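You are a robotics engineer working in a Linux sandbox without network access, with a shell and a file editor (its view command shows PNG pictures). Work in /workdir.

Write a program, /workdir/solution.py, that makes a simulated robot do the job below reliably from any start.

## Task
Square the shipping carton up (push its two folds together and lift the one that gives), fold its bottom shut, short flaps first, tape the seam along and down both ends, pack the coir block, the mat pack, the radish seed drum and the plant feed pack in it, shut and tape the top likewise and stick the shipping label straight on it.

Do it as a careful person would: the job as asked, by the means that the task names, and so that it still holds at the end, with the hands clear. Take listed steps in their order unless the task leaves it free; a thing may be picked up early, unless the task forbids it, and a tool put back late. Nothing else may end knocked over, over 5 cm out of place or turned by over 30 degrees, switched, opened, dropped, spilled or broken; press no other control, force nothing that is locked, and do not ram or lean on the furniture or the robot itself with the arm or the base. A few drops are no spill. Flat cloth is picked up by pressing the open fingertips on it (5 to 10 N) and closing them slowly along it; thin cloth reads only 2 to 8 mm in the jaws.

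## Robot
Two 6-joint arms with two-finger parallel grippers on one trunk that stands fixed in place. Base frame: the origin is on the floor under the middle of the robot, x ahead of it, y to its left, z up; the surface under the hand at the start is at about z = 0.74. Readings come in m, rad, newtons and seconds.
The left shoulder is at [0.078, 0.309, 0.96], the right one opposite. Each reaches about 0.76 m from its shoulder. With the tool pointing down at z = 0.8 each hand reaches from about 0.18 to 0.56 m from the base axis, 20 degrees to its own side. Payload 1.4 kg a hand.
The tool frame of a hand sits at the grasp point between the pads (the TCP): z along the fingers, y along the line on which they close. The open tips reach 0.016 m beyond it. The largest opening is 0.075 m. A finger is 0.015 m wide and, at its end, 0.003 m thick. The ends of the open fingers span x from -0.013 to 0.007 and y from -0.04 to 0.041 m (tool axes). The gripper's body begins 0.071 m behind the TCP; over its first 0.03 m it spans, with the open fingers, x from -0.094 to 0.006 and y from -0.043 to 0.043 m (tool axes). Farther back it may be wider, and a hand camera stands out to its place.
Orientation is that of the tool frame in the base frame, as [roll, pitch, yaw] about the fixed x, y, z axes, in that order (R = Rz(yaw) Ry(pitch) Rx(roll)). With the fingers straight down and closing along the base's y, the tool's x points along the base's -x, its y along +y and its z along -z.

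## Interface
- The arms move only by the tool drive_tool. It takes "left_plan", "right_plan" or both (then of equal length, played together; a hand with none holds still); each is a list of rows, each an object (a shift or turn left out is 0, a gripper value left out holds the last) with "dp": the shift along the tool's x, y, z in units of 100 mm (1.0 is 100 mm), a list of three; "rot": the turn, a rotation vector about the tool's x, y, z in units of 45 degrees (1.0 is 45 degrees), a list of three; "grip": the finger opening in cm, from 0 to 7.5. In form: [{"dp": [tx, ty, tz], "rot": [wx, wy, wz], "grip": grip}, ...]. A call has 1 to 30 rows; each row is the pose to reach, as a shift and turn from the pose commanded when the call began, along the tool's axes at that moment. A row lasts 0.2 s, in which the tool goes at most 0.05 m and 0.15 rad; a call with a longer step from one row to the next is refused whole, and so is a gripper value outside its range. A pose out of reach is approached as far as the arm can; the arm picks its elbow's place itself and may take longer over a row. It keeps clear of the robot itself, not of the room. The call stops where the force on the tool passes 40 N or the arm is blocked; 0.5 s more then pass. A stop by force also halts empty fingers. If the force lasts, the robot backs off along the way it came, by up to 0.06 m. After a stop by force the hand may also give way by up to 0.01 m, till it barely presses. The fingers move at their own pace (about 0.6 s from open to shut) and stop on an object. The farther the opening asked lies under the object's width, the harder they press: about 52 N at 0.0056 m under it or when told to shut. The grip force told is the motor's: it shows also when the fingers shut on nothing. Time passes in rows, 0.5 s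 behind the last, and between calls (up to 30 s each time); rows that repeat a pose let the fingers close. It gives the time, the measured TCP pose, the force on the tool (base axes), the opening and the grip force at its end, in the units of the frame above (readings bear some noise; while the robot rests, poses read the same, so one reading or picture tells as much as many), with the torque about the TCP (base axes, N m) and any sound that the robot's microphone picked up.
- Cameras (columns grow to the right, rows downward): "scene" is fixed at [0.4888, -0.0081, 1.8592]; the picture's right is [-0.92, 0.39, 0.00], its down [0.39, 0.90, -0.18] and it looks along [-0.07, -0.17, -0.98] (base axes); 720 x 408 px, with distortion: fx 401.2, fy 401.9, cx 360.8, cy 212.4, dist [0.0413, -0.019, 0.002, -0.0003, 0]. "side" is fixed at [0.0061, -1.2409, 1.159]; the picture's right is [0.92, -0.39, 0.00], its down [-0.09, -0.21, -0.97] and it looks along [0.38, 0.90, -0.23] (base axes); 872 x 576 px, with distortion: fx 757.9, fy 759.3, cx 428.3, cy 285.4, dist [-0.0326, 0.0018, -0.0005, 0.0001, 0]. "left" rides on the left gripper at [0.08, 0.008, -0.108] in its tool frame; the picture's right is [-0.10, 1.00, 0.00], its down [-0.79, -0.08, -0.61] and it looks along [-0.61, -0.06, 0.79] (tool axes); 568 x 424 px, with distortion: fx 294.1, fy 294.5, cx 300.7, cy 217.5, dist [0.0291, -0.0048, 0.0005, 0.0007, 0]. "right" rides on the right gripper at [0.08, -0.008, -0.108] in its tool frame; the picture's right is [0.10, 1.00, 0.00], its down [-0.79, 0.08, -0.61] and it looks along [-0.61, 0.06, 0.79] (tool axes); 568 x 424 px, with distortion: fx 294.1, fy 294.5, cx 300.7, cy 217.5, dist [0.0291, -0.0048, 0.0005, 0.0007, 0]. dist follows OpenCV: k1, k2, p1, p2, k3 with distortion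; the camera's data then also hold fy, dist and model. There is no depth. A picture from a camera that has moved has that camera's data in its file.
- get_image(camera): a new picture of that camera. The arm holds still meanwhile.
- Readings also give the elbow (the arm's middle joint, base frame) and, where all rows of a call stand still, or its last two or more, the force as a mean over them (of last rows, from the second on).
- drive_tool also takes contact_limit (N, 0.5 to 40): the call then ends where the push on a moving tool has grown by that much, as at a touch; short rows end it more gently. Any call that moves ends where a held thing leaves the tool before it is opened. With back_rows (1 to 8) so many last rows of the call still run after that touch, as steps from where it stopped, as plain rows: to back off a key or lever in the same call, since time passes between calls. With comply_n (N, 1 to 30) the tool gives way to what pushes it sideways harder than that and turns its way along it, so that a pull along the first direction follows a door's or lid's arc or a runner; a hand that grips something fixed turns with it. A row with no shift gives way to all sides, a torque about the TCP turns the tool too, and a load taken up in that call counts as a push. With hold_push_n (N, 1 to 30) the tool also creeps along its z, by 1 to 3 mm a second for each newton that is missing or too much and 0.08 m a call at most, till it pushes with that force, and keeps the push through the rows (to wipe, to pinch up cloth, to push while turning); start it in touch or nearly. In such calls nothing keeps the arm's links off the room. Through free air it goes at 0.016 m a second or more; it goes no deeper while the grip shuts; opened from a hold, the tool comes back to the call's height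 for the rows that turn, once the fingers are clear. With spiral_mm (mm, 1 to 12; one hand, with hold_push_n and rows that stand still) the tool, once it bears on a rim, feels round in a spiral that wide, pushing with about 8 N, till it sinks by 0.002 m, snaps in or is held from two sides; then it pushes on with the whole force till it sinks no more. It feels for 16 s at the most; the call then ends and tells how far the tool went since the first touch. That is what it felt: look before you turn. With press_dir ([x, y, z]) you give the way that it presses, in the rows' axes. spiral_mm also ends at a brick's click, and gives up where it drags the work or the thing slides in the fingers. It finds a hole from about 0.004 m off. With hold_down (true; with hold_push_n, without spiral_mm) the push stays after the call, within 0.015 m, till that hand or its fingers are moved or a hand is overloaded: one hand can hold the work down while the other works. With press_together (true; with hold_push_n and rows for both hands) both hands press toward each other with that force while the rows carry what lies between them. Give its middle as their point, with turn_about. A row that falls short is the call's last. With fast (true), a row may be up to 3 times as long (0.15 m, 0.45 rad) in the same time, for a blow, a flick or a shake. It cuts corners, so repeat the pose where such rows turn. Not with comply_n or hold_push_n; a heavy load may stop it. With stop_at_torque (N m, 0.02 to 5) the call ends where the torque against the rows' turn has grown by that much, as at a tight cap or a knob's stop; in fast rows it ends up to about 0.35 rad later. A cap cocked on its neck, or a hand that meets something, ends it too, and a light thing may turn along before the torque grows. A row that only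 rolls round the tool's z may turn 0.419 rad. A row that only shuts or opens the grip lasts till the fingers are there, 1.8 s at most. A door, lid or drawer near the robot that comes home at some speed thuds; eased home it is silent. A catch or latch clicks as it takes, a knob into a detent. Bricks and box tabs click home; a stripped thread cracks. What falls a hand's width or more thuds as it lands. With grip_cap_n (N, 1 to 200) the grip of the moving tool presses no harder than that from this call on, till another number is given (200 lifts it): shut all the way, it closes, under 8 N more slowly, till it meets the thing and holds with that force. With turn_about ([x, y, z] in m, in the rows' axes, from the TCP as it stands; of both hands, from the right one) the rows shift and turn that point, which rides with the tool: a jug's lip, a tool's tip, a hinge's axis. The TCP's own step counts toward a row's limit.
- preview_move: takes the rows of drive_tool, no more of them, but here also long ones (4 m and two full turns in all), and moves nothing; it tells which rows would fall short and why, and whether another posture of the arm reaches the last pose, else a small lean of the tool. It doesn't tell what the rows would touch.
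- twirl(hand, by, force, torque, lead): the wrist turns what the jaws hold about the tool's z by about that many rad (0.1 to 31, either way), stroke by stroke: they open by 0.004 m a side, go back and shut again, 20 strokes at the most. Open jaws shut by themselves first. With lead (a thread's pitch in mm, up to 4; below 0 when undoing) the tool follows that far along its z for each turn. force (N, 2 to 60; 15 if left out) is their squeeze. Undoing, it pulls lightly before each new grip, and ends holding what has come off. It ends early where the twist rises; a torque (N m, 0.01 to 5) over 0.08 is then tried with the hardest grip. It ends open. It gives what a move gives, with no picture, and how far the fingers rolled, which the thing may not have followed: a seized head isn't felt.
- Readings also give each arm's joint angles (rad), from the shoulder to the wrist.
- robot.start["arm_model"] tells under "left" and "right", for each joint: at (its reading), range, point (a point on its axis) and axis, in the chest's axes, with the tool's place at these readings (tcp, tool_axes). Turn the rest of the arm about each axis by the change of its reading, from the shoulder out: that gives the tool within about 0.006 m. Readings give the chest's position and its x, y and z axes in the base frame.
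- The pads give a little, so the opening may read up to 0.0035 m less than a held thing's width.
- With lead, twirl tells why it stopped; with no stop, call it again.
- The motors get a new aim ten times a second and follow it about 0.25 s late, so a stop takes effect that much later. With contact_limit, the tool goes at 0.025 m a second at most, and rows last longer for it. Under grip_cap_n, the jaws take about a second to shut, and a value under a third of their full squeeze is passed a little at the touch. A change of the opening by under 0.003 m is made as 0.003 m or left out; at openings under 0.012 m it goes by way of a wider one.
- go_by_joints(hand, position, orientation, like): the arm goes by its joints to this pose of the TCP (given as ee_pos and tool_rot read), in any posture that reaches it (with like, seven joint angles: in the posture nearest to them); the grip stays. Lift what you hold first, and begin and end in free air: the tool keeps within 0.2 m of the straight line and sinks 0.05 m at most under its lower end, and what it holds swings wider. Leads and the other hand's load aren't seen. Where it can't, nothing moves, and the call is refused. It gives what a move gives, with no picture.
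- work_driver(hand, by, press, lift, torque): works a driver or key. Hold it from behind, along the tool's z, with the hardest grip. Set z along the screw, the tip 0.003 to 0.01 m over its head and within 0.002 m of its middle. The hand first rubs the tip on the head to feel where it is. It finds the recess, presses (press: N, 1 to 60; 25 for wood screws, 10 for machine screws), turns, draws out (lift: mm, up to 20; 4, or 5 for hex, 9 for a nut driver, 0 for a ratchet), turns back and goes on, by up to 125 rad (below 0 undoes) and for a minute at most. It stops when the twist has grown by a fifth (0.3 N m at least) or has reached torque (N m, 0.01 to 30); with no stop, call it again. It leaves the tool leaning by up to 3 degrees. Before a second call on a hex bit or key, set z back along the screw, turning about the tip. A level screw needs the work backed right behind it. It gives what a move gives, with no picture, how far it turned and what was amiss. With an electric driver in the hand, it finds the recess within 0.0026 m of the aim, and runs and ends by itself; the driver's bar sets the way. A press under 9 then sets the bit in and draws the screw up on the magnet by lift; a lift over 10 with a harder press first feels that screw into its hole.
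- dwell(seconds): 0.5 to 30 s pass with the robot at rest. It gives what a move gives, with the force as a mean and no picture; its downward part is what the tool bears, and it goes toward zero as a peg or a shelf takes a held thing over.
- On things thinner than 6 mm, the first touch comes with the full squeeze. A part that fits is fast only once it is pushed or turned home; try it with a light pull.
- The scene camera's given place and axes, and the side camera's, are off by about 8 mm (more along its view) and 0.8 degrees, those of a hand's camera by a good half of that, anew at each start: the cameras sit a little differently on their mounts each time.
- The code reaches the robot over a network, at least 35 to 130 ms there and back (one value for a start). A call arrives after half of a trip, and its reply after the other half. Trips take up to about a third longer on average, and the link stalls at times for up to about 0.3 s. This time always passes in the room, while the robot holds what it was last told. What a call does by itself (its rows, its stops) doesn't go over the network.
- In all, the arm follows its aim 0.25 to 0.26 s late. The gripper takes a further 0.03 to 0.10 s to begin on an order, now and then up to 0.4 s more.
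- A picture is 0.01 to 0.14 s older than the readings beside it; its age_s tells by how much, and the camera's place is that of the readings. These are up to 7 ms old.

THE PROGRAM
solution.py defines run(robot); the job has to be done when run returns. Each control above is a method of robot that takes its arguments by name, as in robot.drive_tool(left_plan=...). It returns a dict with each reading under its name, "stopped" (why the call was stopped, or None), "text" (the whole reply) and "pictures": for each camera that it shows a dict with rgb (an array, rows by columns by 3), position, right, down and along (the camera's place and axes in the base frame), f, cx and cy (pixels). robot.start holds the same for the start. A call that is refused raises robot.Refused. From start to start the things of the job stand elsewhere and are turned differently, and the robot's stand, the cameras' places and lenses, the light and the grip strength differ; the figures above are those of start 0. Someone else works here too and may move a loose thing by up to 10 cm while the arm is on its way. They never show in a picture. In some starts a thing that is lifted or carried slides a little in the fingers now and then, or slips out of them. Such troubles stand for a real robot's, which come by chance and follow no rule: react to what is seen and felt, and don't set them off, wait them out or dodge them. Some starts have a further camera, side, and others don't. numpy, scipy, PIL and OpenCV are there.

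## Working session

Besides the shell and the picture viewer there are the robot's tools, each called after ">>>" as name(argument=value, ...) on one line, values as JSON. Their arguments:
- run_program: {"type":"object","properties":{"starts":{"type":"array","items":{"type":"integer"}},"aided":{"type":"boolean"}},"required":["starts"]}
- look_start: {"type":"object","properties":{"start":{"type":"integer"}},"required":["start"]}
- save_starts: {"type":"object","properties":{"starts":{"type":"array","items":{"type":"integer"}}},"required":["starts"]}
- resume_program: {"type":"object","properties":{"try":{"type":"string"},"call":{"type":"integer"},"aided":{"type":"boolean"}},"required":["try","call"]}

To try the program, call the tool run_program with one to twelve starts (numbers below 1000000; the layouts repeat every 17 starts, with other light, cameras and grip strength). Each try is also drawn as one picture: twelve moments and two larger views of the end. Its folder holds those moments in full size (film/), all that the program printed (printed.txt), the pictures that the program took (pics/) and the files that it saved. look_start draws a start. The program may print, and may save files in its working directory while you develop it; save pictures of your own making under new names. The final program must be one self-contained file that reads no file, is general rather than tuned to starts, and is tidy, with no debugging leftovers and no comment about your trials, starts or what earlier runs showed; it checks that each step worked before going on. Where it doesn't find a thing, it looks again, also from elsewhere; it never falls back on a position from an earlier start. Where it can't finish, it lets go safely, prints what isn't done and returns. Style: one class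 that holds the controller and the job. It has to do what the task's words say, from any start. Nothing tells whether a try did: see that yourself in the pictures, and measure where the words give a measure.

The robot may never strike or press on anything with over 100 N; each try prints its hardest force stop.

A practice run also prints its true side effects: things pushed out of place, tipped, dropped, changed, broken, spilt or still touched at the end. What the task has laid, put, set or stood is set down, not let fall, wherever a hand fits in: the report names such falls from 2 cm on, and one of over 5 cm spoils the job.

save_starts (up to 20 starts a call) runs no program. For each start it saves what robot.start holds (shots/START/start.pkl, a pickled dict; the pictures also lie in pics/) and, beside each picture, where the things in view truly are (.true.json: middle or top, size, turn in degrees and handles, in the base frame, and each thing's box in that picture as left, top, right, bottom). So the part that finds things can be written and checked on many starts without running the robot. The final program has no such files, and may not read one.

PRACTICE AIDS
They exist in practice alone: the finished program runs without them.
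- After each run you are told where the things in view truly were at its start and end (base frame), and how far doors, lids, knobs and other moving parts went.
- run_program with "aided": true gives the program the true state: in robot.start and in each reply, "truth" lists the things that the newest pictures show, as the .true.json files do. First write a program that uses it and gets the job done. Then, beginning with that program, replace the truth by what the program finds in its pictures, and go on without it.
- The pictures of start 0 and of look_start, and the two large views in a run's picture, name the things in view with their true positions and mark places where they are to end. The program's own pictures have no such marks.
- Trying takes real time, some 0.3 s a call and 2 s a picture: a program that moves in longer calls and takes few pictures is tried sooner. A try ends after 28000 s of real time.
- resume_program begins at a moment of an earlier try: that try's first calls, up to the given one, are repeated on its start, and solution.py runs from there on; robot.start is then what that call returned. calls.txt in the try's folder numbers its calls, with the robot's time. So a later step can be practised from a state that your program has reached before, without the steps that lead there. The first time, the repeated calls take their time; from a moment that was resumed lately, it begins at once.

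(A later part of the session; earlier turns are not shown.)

>>> resume_program(try="runs/044_start5", call=247, aided=true)

```text
start 5: the program ran to its end; ended at 533 s after 28 calls; force stops 0; side effects: order mats was dropped, not set down; mat pack was let fall 6 cm into its place; picture: runs/045_start5/film.png
truly, at the start (base frame, m): shipping carton middle [0.406, 0.003, 0.746], turned -92.0 degrees; coir block middle [0.597, 0.152, 0.76], turned 82.0 degrees; shipping carton inside top [0.361, 0.005, 0.822], turned -92.0 degrees; mat pack middle [0.628, 0.032, 0.758], turned -19.0 degrees; radish seed drum middle [0.606, -0.323, 0.766], turned 131.0 degrees; plant feed pack middle [0.614, -0.239, 0.765], turned -28.0 degrees; shipping label middle [0.417, 0.313, 0.819], turned -92.0 degrees; green tape gun middle [0.447, -0.461, 0.773], turned 2.0 degrees; shipping carton left bottom flap middle [0.322, 0.037, 0.752], turned to 0.0 degrees (shut 90.0, open 0.0); shipping carton front bottom flap middle [0.317, 0.007, 0.746], turned to 0.0 degrees (shut 90.0, open 0.0); shipping carton left wall middle [0.407, 0.033, 0.752], turned to 2.0 degrees (shut 90.0, open 0.0); label feeder middle [0.443, 0.312, 0.781], turned -92.0 degrees; shipping carton left top flap middle [0.492, 0.03, 0.752], turned to 0.0 degrees (shut 90.0, open 0.0); shipping carton back bottom flap middle [0.311, -0.143, 0.755], turned to 0.0 degrees (shut 90.0, open 0.0); shipping carton front top flap middle [0.494, 0.0, 0.746], turned to 0.0 degrees (shut 90.0, open 0.0); shipping carton back wall middle [0.4, -0.147, 0.755], turned to 178.0 degrees (shut 90.0, open 0.0)
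truly, at the end (base frame, m): shipping carton middle [0.318, 0.01, 0.796], turned 90.0 degrees; coir block middle [0.597, 0.152, 0.76], turned 82.0 degrees; shipping carton inside top [0.395, 0.01, 0.752], turned 90.0 degrees; mat pack middle [0.381, 0.449, 0.758], turned 21.0 degrees; radish seed drum middle [0.606, -0.323, 0.766], turned 131.0 degrees; plant feed pack middle [0.614, -0.239, 0.765], turned -28.0 degrees; shipping label middle [0.417, 0.313, 0.819], turned -92.0 degrees; label feeder middle [0.443, 0.312, 0.781], turned -92.0 degrees; shipping carton right top flap middle [0.395, 0.118, 0.881], turned to 0.0 degrees (shut 90.0, open 0.0); shipping carton right wall middle [0.395, 0.118, 0.796], turned to 89.3 degrees (shut 90.0, open 0.0); shipping carton right bottom flap middle [0.395, 0.08, 0.75], turned to 89.9 degrees (shut 90.0, open 0.0); shipping carton back top flap middle [0.471, 0.012, 0.885], turned to 0.6 degrees (shut 90.0, open 0.0); shipping carton back wall middle [0.472, 0.012, 0.796], turned to 90.7 degrees (shut 90.0, open 0.0); shipping carton front top flap middle [0.318, 0.01, 0.885], turned to -0.6 degrees (shut 90.0, open 0.0); shipping carton back bottom flap middle [0.434, 0.012, 0.746], turned to 90.2 degrees (shut 90.0, open 0.0); shipping carton front bottom flap middle [0.356, 0.01, 0.746], turned to 90.2 degrees (shut 90.0, open 0.0)
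truly, parts that move: shipping carton left bottom flap turns from 90 (shut) to 0 (open) degrees: 0 at the start, 0 to 89.9 on the way, 89.9 at the end; shipping carton front bottom flap turns from 90 (shut) to 0 (open) degrees: 0 at the start, 0 to 90.2 on the way, 90.2 at the end; shipping carton left wall turns from 90 (shut) to 0 (open) degrees: 2 at the start, 2 to 89.3 on the way, 89.3 at the end; shipping carton left top flap turns from 90 (shut) to 0 (open) degrees: 0 at the start, 0 to 0 on the way, -0 at the end; shipping carton back bottom flap turns from 90 (shut) to 0 (open) degrees: 0 at the start, 0 to 90.2 on the way, 90.2 at the end; shipping carton front top flap turns from 90 (shut) to 0 (open) degrees: 0 at the start, -0.6 to 0.5 on the way, -0.6 at the end; shipping carton back wall turns from 90 (shut) to 0 (open) degrees: 178 at the start, 90.7 to 178 on the way, 90.7 at the end; shipping carton back top flap turns from 90 (shut) to 0 (open) degrees: 0.7 at the start, 0.6 to 0.7 on the way, 0.6 at the end
```

```bash
cd /workdir && ./L | grep -B2 "released\|EXC" | grep -v '^--'; ./L | grep "carton\|fold\|!"; ./L | grep box | tail -12;  d=$(./last); ./mont.py v/a.png 4 380 $(ls $d/pics/*{left,right}.png | grep -v /000 | tail -4) $(ls $d/pics/*scene.png | tail -4 | sed 's/$/:220,130,440,295/')
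```

```text
 263 518s L 365,470,765 e-7,-4,-5 r1 F-1,0,8 g50
 264 519s L 364,469,763 e-8,-4,-7 r2 F1,-1,4 g60
   released mat pack [0.369, 0.469, 0.758] 0 -> [0.369, 0.469, 0.758] 0 33.0 want [0.375, 0.475, 0.744]
    ! stopped : stopped in row 5 (left hand): the held thing left the tool; the commanded pose is now the measured one
    ! stopped in row 5 (left hand) : the held thing left the tool; the commanded pose is now the measured one
EXC Trouble('a move was cut short: stopped in row 5 (left hand): the held thing left the tool; the commanded pose is now the measured one') ['run:1252', 'job:1284', 'steps:1242', 'f:1282', 'pack:1132', 'pack:1138', 'trav
   carton [0.395, 0.011, 0.796] yaw 90.1 up [-0.0, 1.0, 0.0] moved [-0.005, 0.011, 0.002] fit 13 0.0007
    ! stopped : stopped in row 5 (left hand): the held thing left the tool; the commanded pose is now the measured one
    ! stopped in row 5 (left hand) : the held thing left the tool; the commanded pose is now the measured one
      box b:89,89,90,90 t:0,0,0,0 w89 [0.399, -0.064, 0.796] y167 t90
      box b:89,89,90,90 t:0,0,0,0 w89 [0.319, 0.01, 0.799] y90 t91
      box b:89,89,90,90 t:0,0,0,0 w89 [0.318, 0.01, 0.796] y90 t90ls: cannot access '/workdir/runs/045_start5/pics/*left.png': No such file or directory
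ls: cannot access '/workdir/runs/045_start5/pics/*right.png': No such file or directory
```

View /workdir/v/a.png

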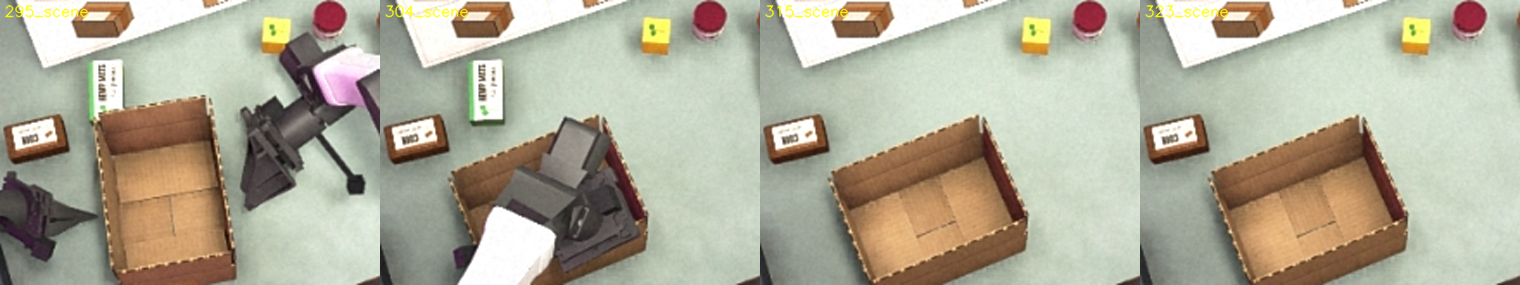

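```bash
cd /workdir && ./L | sed -n '/== t3/,$p' | cut -c1-110 | grep -v '!\|box'; grep -c . runs/045_start5/calls.txt; sed -n '266,273p' runs/045_start5/calls.txt | cut -c1-260
```

```text
== t3 256
   pick mat pack left tilt 40
 257 504s L 623,31,820 e-3,-3,0 r0 F-13,6,0 g73
 258 506s L 623,31,773 e-3,-3,3 r0 F2,0,3 g73
 259 507s L 624,37,765 e-2,3,-5 r1 F-11,4,1 g73
 260 510s L 623,37,764 e-2,3,-6 r1 F-9,3,2 g51
 261 512s L 622,38,813 e-4,4,-18 r2 F-1,-1,-5 g51
 262 516s L 368,471,816 e-4,-3,-4 r1 F6,2,-3 g51
 263 518s L 365,470,765 e-7,-4,-5 r1 F-1,0,8 g50
 264 519s L 364,469,763 e-8,-4,-7 r2 F1,-1,4 g60
   released mat pack [0.369, 0.469, 0.758] 0 -> [0.369, 0.469, 0.758] 0 33.0 want [0.375, 0.475, 0.744]
 265 521s L 374,474,822 e2,1,2 r0 F1,-1,-6 g60
   slot [90, 0, 5, -12, 0.028, 0.006]
   pick mat pack left tilt 5
 268 523s L 344,454,822 e0,1,-2 r1 F-5,-5,0 g75
 269 525s L 340,452,771 e-4,0,-3 r1 F0,0,4 g75
 270 526s L 344,451,773 e0,-2,-1 r0 F-1,0,-4 g75
 271 528s L 345,451,773 e2,-2,-1 r0 F0,2,0 g49
 272 530s L 344,451,831 e0,-2,-2 r1 F1,0,-6 g49
 273 533s L 452,364,907 e0,0,0 r0 F0,0,-1 g23
EXC Trouble('a move was cut short: stopped in row 5 (left hand): the held thing left the tool; the commanded p
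real 44 cpu 2
275
266 520.6 s get_image
267 520.7 s get_image
268 523.0 s drive_tool
269 524.8 s drive_tool
270 525.8 s drive_tool
271 528.3 s drive_tool
272 530.1 s drive_tool
273 532.8 s drive_tool
```

```bash
cd /workdir && ./rs 045 t3 && python3 - <<'E'
s=open('dev.py').read()
s=s.replace('''            log(f" {s.robot.n} {l['clock']:.0f}s{o}")''','''            for g in GOODS:
                if g not in s.things and g in s.robot.now: t = s.robot.now[g]; o += f" [{i(np.array(t['centre']) * 1000)} t{t['tilt']}]"
            log(f" {s.robot.n} {l['clock']:.0f}s{o}")''')
s=s.replace("or 'joints allow' in k or v is None)","or 'joints allow' in k or 'stopped in' in k or v is None or v == 'rip')")
open('dev.py','w').write(s)
E
./mk 5 st.py j4.py
```

```text
/workdir/runs/045_start5 call 256
dry ok 5 107 206.1 real 4 cpu 5
```

>>> resume_program(try="runs/045_start5", call=256, aided=true)

```text
start 5: the program ran to its end; ended at 774 s after 138 calls; force stops 0; side effects: none; picture: runs/046_start5/film.png
truly, at the start (base frame, m): shipping carton middle [0.406, 0.003, 0.746], turned -92.0 degrees; coir block middle [0.597, 0.152, 0.76], turned 82.0 degrees; shipping carton inside top [0.361, 0.005, 0.822], turned -92.0 degrees; mat pack middle [0.628, 0.032, 0.758], turned -19.0 degrees; radish seed drum middle [0.606, -0.323, 0.766], turned 131.0 degrees; plant feed pack middle [0.614, -0.239, 0.765], turned -28.0 degrees; shipping label middle [0.417, 0.313, 0.819], turned -92.0 degrees; green tape gun middle [0.447, -0.461, 0.773], turned 2.0 degrees; shipping carton left bottom flap middle [0.322, 0.037, 0.752], turned to 0.0 degrees (shut 90.0, open 0.0); shipping carton front bottom flap middle [0.317, 0.007, 0.746], turned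 to 0.0 degrees (shut 90.0, open 0.0); shipping carton left wall middle [0.407, 0.033, 0.752], turned to 2.0 degrees (shut 90.0, open 0.0); label feeder middle [0.443, 0.312, 0.781], turned -92.0 degrees; shipping carton left top flap middle [0.492, 0.03, 0.752], turned to 0.0 degrees (shut 90.0, open 0.0); shipping carton back bottom flap middle [0.311, -0.143, 0.755], turned to 0.0 degrees (shut 90.0, open 0.0); shipping carton front top flap middle [0.494, 0.0, 0.746], turned to 0.0 degrees (shut 90.0, open 0.0); shipping carton back wall middle [0.4, -0.147, 0.755], turned to 178.0 degrees (shut 90.0, open 0.0)
truly, at the end (base frame, m): shipping carton middle [0.409, -0.072, 0.796], turned 162.0 degrees; coir block middle [0.488, -0.046, 0.767], turned 70.0 degrees; shipping carton inside top [0.433, 0.001, 0.752], turned 162.0 degrees; radish seed drum middle [0.438, 0.026, 0.77], turned 61.0 degrees; shipping label middle [0.417, 0.313, 0.819], turned -92.0 degrees; shipping carton front top flap middle [0.418, -0.043, 0.87], turned to 52.9 degrees (shut 90.0, open 0.0); shipping carton back top flap middle [0.448, 0.045, 0.87], turned to 52.9 degrees (shut 90.0, open 0.0); shipping carton right top flap middle [0.368, 0.022, 0.845], turned to 87.2 degrees (shut 90.0, open 0.0); shipping carton left top flap middle [0.498, -0.021, 0.845], turned to 87.2 degrees (shut 90.0, open 0.0); shipping carton back wall middle [0.457, 0.074, 0.796], turned to 90.1 degrees (shut 90.0, open 0.0); shipping carton right wall middle [0.332, 0.035, 0.796], turned to 89.9 degrees (shut 90.0, open 0.0); shipping carton front bottom flap middle [0.421, -0.036, 0.746], turned to 90.0 degrees (shut 90.0, open 0.0); shipping carton back bottom flap middle [0.445, 0.038, 0.746],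 turned to 90.0 degrees (shut 90.0, open 0.0); shipping carton left bottom flap middle [0.498, -0.021, 0.749], turned to 89.7 degrees (shut 90.0, open 0.0); label feeder middle [0.443, 0.312, 0.781], turned -92.0 degrees; leaflet middle [0.795, -0.106, 0.877], turned -92.0 degrees
truly, parts that move: shipping carton left bottom flap turns from 90 (shut) to 0 (open) degrees: 0 at the start, 0 to 89.9 on the way, 89.7 at the end; shipping carton front bottom flap turns from 90 (shut) to 0 (open) degrees: 0 at the start, 0 to 90.2 on the way, 90 at the end; shipping carton left wall turns from 90 (shut) to 0 (open) degrees: 2 at the start, 2 to 89.9 on the way, 89.9 at the end; shipping carton left top flap turns from 90 (shut) to 0 (open) degrees: 0 at the start, 0 to 134.5 on the way, 87.2 at the end; shipping carton back bottom flap turns from 90 (shut) to 0 (open) degrees: 0 at the start, 0 to 90.2 on the way, 90 at the end; shipping carton front top flap turns from 90 (shut) to 0 (open) degrees: 0 at the start, -0.7 to 90.3 on the way, 52.9 at the end; shipping carton back wall turns from 90 (shut) to 0 (open) degrees: 178 at the start, 90.1 to 178 on the way, 90.1 at the end; shipping carton back top flap turns from 90 (shut) to 0 (open) degrees: 0.6 at the start, -1 to 90.3 on the way, 52.9 at the end
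```

```bash
cd /workdir && ./L | grep '\[.* t[0-9]*\]\|pick\|released\|EXC\|!\|carton\|fold' | cut -c1-140
```

```text
   pick mat pack left tilt 40
 261 511s L 621,38,812 e-5,4,-19 r2 F-2,0,-4 g51 [626,32,804 t2]
 262 516s L 368,472,817 e-4,-2,-3 r1 F7,3,-2 g51 [372,472,809 t1]
 263 518s L 363,469,763 e-10,-5,-7 r2 F-1,0,5 g50 [368,469,758 t1]
 264 519s L 363,469,762 e-10,-5,-8 r2 F1,0,5 g60 [368,469,758 t0]
   released mat pack [0.368, 0.469, 0.758] 1 -> [0.368, 0.469, 0.758] 0 33.0 want [0.375, 0.475, 0.744]
   pick mat pack left tilt 5
 272 530s L 342,451,832 e-1,-2,-2 r1 F0,0,-5 g49 [367,467,815 t1]
 273 534s L 349,73,958 e-2,0,-3 r1 F0,2,2 g49 [380,78,946 t8]
 274 537s L 350,73,847 e-1,0,-2 r0 F1,0,3 g49 [378,81,833 t14]
 275 538s L 351,76,849 e-1,3,0 r0 F-2,1,-4 g49 [378,81,833 t14]
 276 541s L 348,76,802 e-4,2,18 r1 F0,0,13 g49 [376,82,789 t14]
 278 542s L 348,74,802 e-4,1,18 r1 F0,-1,15 g59 [374,84,765 t0]
   released mat pack [0.376, 0.082, 0.789] 14 -> [0.374, 0.084, 0.765] 0 2.0 want [0.383, 0.077, 0.751]
   carton [0.394, 0.013, 0.796] yaw 89.4 up [0.001, 1.0, -0.001] moved [-0.001, 0.002, -0.0] fit 11 0.0007
   pick coir block left tilt 9
 286 556s L 591,151,821 e-4,0,-14 r2 F8,-2,-4 g54 [600,152,803 t1]
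 287 560s L 371,475,824 e-3,1,-1 r1 F1,-1,3 g53 [380,477,806 t4]
 288 562s L 369,475,776 e-5,1,1 r1 F1,1,6 g52 [378,477,760 t0]
 289 564s L 370,475,772 e-4,1,-3 r0 F1,1,5 g62 [378,477,760 t0]
   released coir block [0.378, 0.477, 0.76] 0 -> [0.378, 0.477, 0.76] 0 29.0 want [0.375, 0.475, 0.744]
   pick coir block left tilt 10
 297 574s L 361,468,833 e-2,-1,-4 r1 F0,0,-6 g52 [373,474,814 t1]
 298 578s L 355,-50,962 e-4,-1,-3 r1 F-8,9,-6 g52 [375,-53,945 t11]
 299 581s L 355,-46,849 e-4,3,-4 r1 F-1,1,3 g52 [368,-46,833 t11]
 300 582s L 357,-45,847 e-1,4,-5 r1 F-6,6,0 g52 [368,-47,831 t11]
 301 584s L 355,-49,806 e-4,0,18 r2 F0,1,12 g52 [366,-51,792 t13]
 303 585s L 356,-49,806 e-3,-1,19 r2 F-1,1,13 g62 [365,-54,767 t0]
   released coir block [0.366, -0.051, 0.792] 13 -> [0.365, -0.054, 0.767] 0 -2.0 want [0.378, -0.053, 0.751]
   carton [0.394, 0.013, 0.796] yaw 89.4 up [0.0, 1.0, -0.0] moved [0.0, -0.0, 0.0] fit 11 0.0007
   pick radish seed drum right tilt 25
 312 605s R 598,-322,834 e-5,0,-14 r2 F-2,1,-4 g49 [606,-321,813 t2]
 313 608s R 417,-297,834 e-6,3,-4 r1 F7,-1,-2 g49 [425,-297,822 t0]
 314 610s R 414,-297,781 e-8,3,-7 r2 F1,0,4 g49 [423,-297,769 t1]
 315 610s R 415,-297,782 e-7,3,-7 r2 F1,0,3 g60 [423,-293,766 t0]
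   released radish seed drum [0.423, -0.297, 0.769] 1 -> [0.423, -0.293, 0.766] 0 150.0 want [0.425, -0.3, 0.744]
   pick radish seed drum right tilt 5
 323 623s R 419,-290,846 e-4,1,-4 r1 F0,2,-5 g49 [419,-293,823 t1]
 324 630s R 416,13,975 e-1,2,-5 r1 F-9,-11,-5 g49 [419,18,955 t16]
 325 633s R 414,13,865 e-3,2,-2 r0 F2,0,3 g49 [416,18,845 t11]
 326 634s R 415,9,864 e-3,-2,-4 r1 F-9,-8,-1 g49 [414,16,843 t10]
 327 636s R 416,11,800 e-2,0,-3 r0 F0,1,2 g49 [417,17,780 t11]
 329 637s R 416,11,799 e-2,0,-4 r0 F1,0,2 g60 [419,18,770 t0]
   released radish seed drum [0.417, 0.017, 0.78] 11 -> [0.419, 0.018, 0.77] 0 -10.0 want [0.422, 0.013, 0.751]
   carton [0.393, 0.013, 0.796] yaw 90.1 up [-0.0, 1.0, 0.002] moved [-0.001, 0.0, -0.0] fit 11 0.0007
   pick plant feed pack right tilt 30
 337 654s R 607,-240,832 e-4,-3,-14 r2 F-2,1,-5 g39 [610,-239,814 t2]
 338 656s R 417,-250,831 e-5,0,-4 r1 F8,3,-2 g39 [422,-247,822 t1]
 339 658s R 413,-250,779 e-9,0,-7 r2 F0,0,3 g39 [418,-248,769 t2]
 340 659s R 414,-250,779 e-8,0,-7 r2 F1,-1,3 g50 [418,-247,765 t0]
   released plant feed pack [0.418, -0.248, 0.769] 2 -> [0.418, -0.247, 0.765] 0 8.0 want [0.425, -0.25, 0.744]
   pick plant feed pack right tilt 0
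 348 672s R 415,-246,844 e-2,-1,-4 r1 F-1,1,-5 g39 [416,-248,825 t0]
 349 676s R 355,13,982 e-2,-1,-3 r1 F-10,-7,-6 g39 [362,13,962 t11]
 350 678s R 358,15,873 e1,1,0 r0 F-7,-7,-2 g39 [362,13,849 t0]
 351 679s R 354,13,870 e-3,-1,-3 r1 F0,-1,1 g39 [359,11,846 t0]
 352 681s R 357,15,807 e0,1,-1 r0 F2,-1,2 g39 [361,14,784 t0]
 354 682s R 357,16,806 e0,2,-2 r0 F0,-2,3 g50 [361,14,769 t0]
   released plant feed pack [0.361, 0.014, 0.784] 0 -> [0.361, 0.014, 0.769] 0 70.0 want [0.359, 0.013, 0.751]
   carton [0.393, 0.013, 0.796] yaw 90.1 up [-0.0, 1.0, 0.002] moved [-0.0, -0.0, 0.0] fit 11 0.0007
   fold 12 [10.0, 8.0] 4.5
   fold 31 [28.0, 29.0] 4.819
   fold 51 [52.0, 50.0] 5.048
   fold 73 [80.0, 76.0] 4.969
   fold 100 [108.0, 110.0] 4.497
   fold 131 [136.0, 134.0] 3.618
   carton [0.393, 0.013, 0.796] yaw 90.2 up [0.001, 1.0, 0.0] moved [-0.0, 0.0, -0.0] fit 13 0.0008
   carton [0.433, -0.002, 0.796] yaw 159.2 up [-0.001, 1.0, 0.001] moved [0.003, -0.002, 0.002] fit 12 0.0007
   fold 12 [9.0, 9.0] 6.5
   fold 31 [23.0, 18.0] 6.782
   fold 43 [25.0, 23.0] 7.814
   fold 46 [32.0, 34.0] 9.314
   fold 55 [64.0, 66.0] 10.657
   fold 87 [93.0, 89.0] 9.662
   carton [0.433, 0.001, 0.796] yaw 161.5 up [0.0, 1.0, 0.001] moved [0.0, 0.003, 0.0] fit 11 0.0007
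```

```bash
cd /workdir && ls && wc -l src/*.py dev.py j3.py j4.py
```

```text
L
a.py
b.py
base.py
c.py
col.py
ctl.py
dev.py
dry.py
j1.py
j2.py
j3.py
j4.py
last
lib.py
mk
mont.py
off.py
old
pics
rs
runs
shots
show
solution.py
src
st.py
st_gun.py
st_t1.py
start0
v
viz.py
  215 src/00_geometry.py
   80 src/10_shapes.py
  113 src/20_vision.py
  266 src/30_control.py
  113 src/40_look.py
  196 src/60_carton.py
   65 src/70_tape.py
   96 src/75_goods.py
  133 dev.py
    9 j3.py
    9 j4.py
 1295 total
```

```bash
cd /workdir && cat src/00_geometry.py src/10_shapes.py
```

```text
"""Squares, tapes, packs and labels a shipping carton with two soft arms.

Lengths are in metres, forces in newtons, joint angles in radians and all other angles in degrees.
"""
from collections import namedtuple
from itertools import product
from types import SimpleNamespace as Record

import cv2
import numpy as np
from scipy.ndimage import gaussian_filter1d, minimum_filter1d
from scipy.spatial.transform import Rotation

# ---------------------------------------------------------------- geometry

DEG = np.pi / 180
X, Y, Z = EYE = np.eye(3)
ZERO = np.zeros(3)
DOWN = np.diag([-1.0, 1.0, -1.0])
Box = namedtuple("Box", "centre half axes")
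Way = namedtuple("Way", "p R grip push", defaults=(None, ZERO))


class Trouble(Exception):
    """A step cannot be done or did not work."""


def vec(*values):
    return np.array(values, float)


def norm(v):
    return np.linalg.norm(v, axis=-1)


def unit(v):
    return np.asarray(v, float) / np.maximum(norm(v), 1e-12)[..., None]


def sin(angle):
    return np.sin(np.asarray(angle) * DEG)


def cos(angle):
    return np.cos(np.asarray(angle) * DEG)


def wrap(angle, period=360):
    return (angle + period / 2) % period - period / 2


def heading(v):
    return np.arctan2(v[..., 1], v[..., 0]) / DEG


def rot(axis, angle):
    """Rotation matrices about a unit axis, one for each angle."""
    c, s = cos(angle)[..., None, None], sin(angle)[..., None, None]
    x, y, z = axis
    return c * EYE + s * np.array([[0, -z, y], [z, 0, -x], [-y, x, 0]]) + (1 - c) * np.outer(axis, axis)


def spin(rotvec):
    return cv2.Rodrigues(np.asarray(rotvec, float))[0]


def unspin(R):
    return Rotation.from_matrix(R).as_rotvec()


def apply(R, v):
    return (R @ np.asarray(v, float)[..., None])[..., 0]


def grid(*axes):
    """All combinations of the given values, as one flat array for each axis."""
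    return [a.ravel() for a in np.meshgrid(*axes, indexing="ij")]


def placed(boxes, origin, R):
    return [Box(origin + R @ b.centre, b.half, R @ b.axes) for b in boxes]


def box_distance(points, box):
    d = np.abs((points - box.centre) @ box.axes) - box.half
    return norm(np.maximum(d, 0)) + np.minimum(d.max(-1), 0)


def ball_gap(a, b):
    """Least gap between two sets of balls, each given as rows of x, y, z, radius."""
    square = (a[..., :, None, :3] ** 2).sum(-1) + (b[..., None, :, :3] ** 2).sum(-1)
    square = square - 2 * a[..., :3] @ np.swapaxes(b[..., :3], -1, -2)
    return (np.sqrt(np.maximum(square, 0)) - a[..., :, None, 3] - b[..., None, :, 3]).min((-1, -2))


# ---------------------------------------------------------------- the arms

SIDE = {"left": 1, "right": -1}
OTHER = {"left": "right", "right": "left"}
Q_LOW = vec(-2.583, -1.535, 0.035, -1.535, 0.035, -2.059)
Q_HIGH = vec(3.019, 2.059, 3.054, 1.535, 3.106, 2.059)
STIFFNESS = vec(80, 80, 80, 10, 10, 10)
FRICTION_LAG = vec(0.48, 1.48, 1.05, 1.3, 1.0, 0.87) * DEG
UPPER_ARM, FOREARM, WRIST, HAND = 0.264, vec(-0.06, 0, 0.245), 0.074, vec(0.044, 0, 0.166)
TIP, TIP_RADIUS = vec(-0.002, 0, 0.011), 0.005
ROBOT_BODY = [Box(vec(0.045, 0, 0.848), vec(0.12, 0.42, 0.02), EYE),
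              Box(vec(-0.02, 0, 1.1), vec(0.05, 0.05, 0.6), EYE),
              Box(vec(0.065, 0.3, 0.93), vec(0.05, 0.05, 0.065), EYE),
              Box(vec(0.065, -0.3, 0.93), vec(0.05, 0.05, 0.065), EYE)]


def leaning(way, tilt, roll):
    """Tool axes with the fingers tilted from straight down toward a heading; roll is the heading of the gripper's back."""
    return rot(Z, way) @ rot(Y, -np.asarray(tilt)) @ rot(Z, roll - way) @ DOWN


def by_tip(point, R, grip=None, push=ZERO):
    return Way(point - R @ TIP, R, grip, push)


def arm_foot(hand):
    return vec(0.06, 0.3 * SIDE[hand], 0.96)


def links(q, hand):
    """Origin and axes of upper arm, forearm, wrist and tool."""
    a, side = np.moveaxis(np.asarray(q), -1, 0) / DEG, SIDE[hand]
    turret = rot(Z, -side * a[0])
    upper = turret @ rot(Y, a[1])
    fore = upper @ rot(Y, a[2])
    wrist = fore @ rot(Y, a[3])
    tool = wrist @ rot(X, side * (90 - a[4])) @ rot(Z, -side * a[5])
    shoulder = arm_foot(hand) + 0.02 * turret[..., 0]
    elbow = shoulder + UPPER_ARM * upper[..., 2]
    knuckle = elbow + fore @ FOREARM
    return [(shoulder, upper), (elbow, fore), (knuckle, wrist), (knuckle + WRIST * wrist[..., 2] + tool @ HAND, tool)]


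def forward(q, hand):
    return links(q, hand)[-1]


def inverse(p, R, hand):
    """Joint angles for tool poses, and the room left to the nearest limit (below 0: out of reach)."""
    side = SIDE[hand]
    w = p - R @ HAND - arm_foot(hand)
    azimuth = np.arctan2(w[..., 1], w[..., 0])
    local = rot(Z, -azimuth / DEG) @ R
    sway = np.arcsin(np.clip(-local[..., 1, 2], -1, 1))
    pitch = (np.arctan2(local[..., 0, 2], local[..., 2, 2]) + 0.5) % (2 * np.pi) - 0.5
    rest = rot(X, -sway / DEG) @ rot(Y, -pitch / DEG) @ local
    out = np.hypot(w[..., 0], w[..., 1]) - 0.02 - WRIST * np.sin(pitch)
    up = w[..., 2] - WRIST * np.cos(pitch)
    span, fore = np.hypot(out, up), norm(FOREARM)
    bend = np.arccos(np.clip((span ** 2 - UPPER_ARM ** 2 - fore ** 2) / (2 * UPPER_ARM * fore), -1, 1))
    shoulder = np.arctan2(out, up) - np.arctan2(fore * np.sin(bend), UPPER_ARM + fore * np.cos(bend))
    elbow = bend + np.arctan2(-FOREARM[0], FOREARM[2])
    q = np.stack([-side * azimuth, shoulder, elbow, pitch - shoulder - elbow, np.pi / 2 - side * sway,
                  -side * np.arctan2(rest[..., 1, 0], rest[..., 0, 0])], -1)
    return q, np.minimum(np.minimum(q - Q_LOW, Q_HIGH - q).min(-1), 10 * (UPPER_ARM + fore - span))


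def joint_torques(q, hand, point, force):
    """What the joints must give for a force at a point that is given in the tool's axes."""
    (shoulder, upper), (elbow, _), (knuckle, wrist), (p, tool) = links(q, hand)
    side, across, hub = SIDE[hand], upper[:, 1], knuckle + WRIST * wrist[:, 2]
    axes = np.array([-side * Z, across, across, across, -side * wrist[:, 0], -side * tool[:, 2]])
    pivots = np.array([arm_foot(hand), shoulder, elbow, knuckle, hub, hub])
    return np.cross(axes, p + tool @ point - pivots) @ force


def reading_shift(q, hand, error):
    """The part of the readings' error that is a plain shift; it fades as the arm stretches."""
    out = error[6] * np.cos(q[..., 0]) - SIDE[hand] * error[7] * np.sin(q[..., 0])
    kept = np.clip(0.028 * (q[..., 2] - 0.38 - 7 * out + error[12]) / (np.abs(out) + 1e-6), 0, 1)
    return error[6:9] * (1 - (1 - kept[..., None]) * (X + Y))


def true_forward(q, hand, error):
    """Tool pose of an arm whose readings are off by error: joint zeros (6), shift (3), turn (3) and its fading."""
    p, R = forward(q + error[:6], hand)
    tilt, foot = spin(error[9:12]), arm_foot(hand)
    return foot + reading_shift(q, hand, error) + (p - foot) @ tilt.T, tilt @ R


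def true_inverse(p, R, hand, error):
    tilt, foot, shift = spin(error[9:12]), arm_foot(hand), error[6:9]
    for _ in range(6):
        q, room = inverse(foot + (p - foot - shift) @ tilt, tilt.T @ R, hand)
        q, before = q - error[:6], shift
        shift = reading_shift(q, hand, error)
        if np.abs(shift - before).max() < 2e-4:
            break
    return q, np.minimum(room, np.minimum(q - Q_LOW, Q_HIGH - q).min(-1))


def link_balls(hand, grip):
    """Balls that fill the four links, each in its own axes; the fingers come last."""
    line, gap = np.linspace, grip / 2
    tool = [line((-0.044, 0, -0.172, 0.032), (-0.044, 0, -0.112, 0.032), 3),
            line((0.01, 0, -0.128, 0.007), (0.06, 0, -0.128, 0.007), 3), [(0.09, 0.008 * SIDE[hand], -0.124, 0.016)]]
    tool += [line((-0.08, y, -0.085, 0.016), (-0.008, y, -0.085, 0.016), 4) for y in (-0.028, 0.028)]
    for s in (-1, 1):
        tool += [line((-0.005, s * (gap + 0.011), -0.06, 0.013), (-0.08, s * (gap + 0.011), -0.06, 0.013), 3),
                 line((-0.002, s * (gap + 0.007), -0.035, 0.009), (-0.053, s * (gap + 0.007), -0.037, 0.009), 3)]
    for s in (-1, 1):
        tool += [[(0.001, s * (gap + 0.004), -0.012, 0.006), (-0.029, s * (gap + 0.004), -0.012, 0.006),
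                  (-0.002, s * (gap + 0.002), 0.011, 0.005)]]
    return [line((0, 0, 0.09, 0.042), (0, 0, 0.264, 0.046), 5),
            line((-0.06, 0, 0.02, 0.036), (-0.06, 0, 0.2, 0.032), 6),
            vec((0, -0.012, 0, 0.036), (0, 0.012, 0, 0.036), (-0.045, 0, 0.035, 0.026), (-0.068, 0, WRIST, 0.036)),
            np.vstack(tool)]


FINGER_BALLS = 6


# ---------------------------------------------------------------- the things

LENGTH, WIDTH, HEIGHT, CARD, FLAP = 0.21, 0.15, 0.101, 0.0035, 0.0765
WALLS = ("front", "right", "back", "left")
GOODS = {"coir block": vec(0.085, 0.052, 0.032), "mat pack": vec(0.095, 0.05, 0.028),
         "radish seed drum": vec(0.05, 0.05, 0.044), "plant feed pack": vec(0.04, 0.04, 0.042)}
ROLL, ROLLER, ROLLER_RADIUS = vec(0.125, 0.026, 0), vec(0.234, -0.034, 0), 0.012
GUN_BALLS = np.vstack([np.linspace((-0.05, 0, 0, 0.018), (0.06, 0, 0, 0.018), 4), (0.19, -0.01, 0, 0.029), (0.222, -0.028, 0, 0.028),
                       [(*ROLL + 0.03 * rot(Z, angle)[:, 0], 0.029) for angle in range(0, 360, 45)]])
PLAIN_GRASP, WORKING_GRASP = Way(0.015 * X, DOWN), Way(0.035 * X, leaning(0, 10, 180))
WORK_SPOT, WORK_YAW = vec(0.43, 0), -20


def carton_plates(carton):
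    """Walls and flaps in the carton's axes: x along the seam, y from bottom to top, z from front to back.

    Each plate has its x along the crease, its y toward the top and its z outward.
    """
    lean = WIDTH * vec(cos(carton.angle), 0, sin(carton.angle))
    corners = np.array([ZERO, LENGTH * X, LENGTH * X + lean, lean]) - (LENGTH * X + lean) / 2
    plates = {}
    for k, wall in enumerate(WALLS):
        a, b = corners[k], corners[(k + 1) % 4]
        axes = np.column_stack([unit(a - b), Y, np.cross(unit(a - b), Y)])
        middle, half = (a + b) / 2 + CARD / 2 * axes[:, 2], vec(norm(a - b) / 2, HEIGHT / 2 - 0.004 * (k % 2), CARD / 2)
        plates[wall] = Box(middle, half, axes)
        for end in (-1, 1):
            folded = axes @ rot(X, -end * carton.flaps.get((wall, end), 0))
            plates[wall, end] = Box(middle + end * (half[1] * Y + FLAP / 2 * folded[:, 1]),
                                    vec(half[0] - 0.003, FLAP / 2, CARD / 2), folded)
    return plates


def tape_track(at):
    """The roller's way up the far wall, along the seam and down the near wall, measured from the lid's middle.

    Gives the roller's axis, the way ahead, the way into the card and the lean of the gun's handle.
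    """
    end, bend = LENGTH / 2 + CARD, ROLLER_RADIUS * np.pi / 2
    R = rot(Y, np.interp(at, (-end - bend, -end, end, end + bend), (90, 0, 0, -90)))
    point = ROLLER_RADIUS * R[:, 2] - np.clip(at, -end, end) * X - max(abs(at) - end - bend, 0) * Z
    return point, -R[:, 0], -R[:, 2], np.interp(at, (-0.02, end + bend), (-5, 45))


def solid(thing):
    """Boxes that fill a thing. A carton has its origin in its middle, the gun in its handle, the rest on the table."""
    if thing.kind == "carton":
        boxes = carton_plates(thing).values()
        if thing.angle < 5:
            boxes = [Box(ZERO, vec((LENGTH + WIDTH) / 2, HEIGHT / 2 + FLAP, 0.006), EYE)]
    elif thing.kind == "gun":
        boxes = [Box(ZERO, vec(0.061, 0.011, 0.017), EYE), Box(ROLL, vec(0.05, 0.05, 0.029), EYE),
                 Box(vec(0.2, -0.02, 0), vec(0.048, 0.018, 0.029), rot(Z, -25))]
    elif thing.kind == "leaflet":
        boxes = [Box(vec(0.095, 0, 0.132), vec(0.163, 0.21, 0.004), rot(Y, -55)),
                 Box(vec(0.12, 0, 0.04), vec(0.075, 0.21, 0.04), EYE)]
    elif thing.kind == "feeder":
        boxes = [Box(0.0375 * Z, vec(0.06, 0.06, 0.0375), EYE), Box(vec(-0.07, 0, 0.075), vec(0.014, 0.038, 0.001), EYE)]
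    else:
        boxes = [Box(GOODS[thing.kind][2] / 2 * Z, GOODS[thing.kind] / 2, EYE)]
    return placed(boxes, thing.p, thing.R)


def changed(thing, **changes):
    return Record(**{**vars(thing), **changes})


def cheapest(plan, choices):
    """The cheapest of the plans that can be made for the choices."""
    plans, fault = [], None
    for choice in choices:
        try:
            plans.append(plan(choice))
        except Trouble as trouble:
            fault = trouble
    if not plans:
        raise fault
    return min(plans, key=lambda made: made.cost)
```

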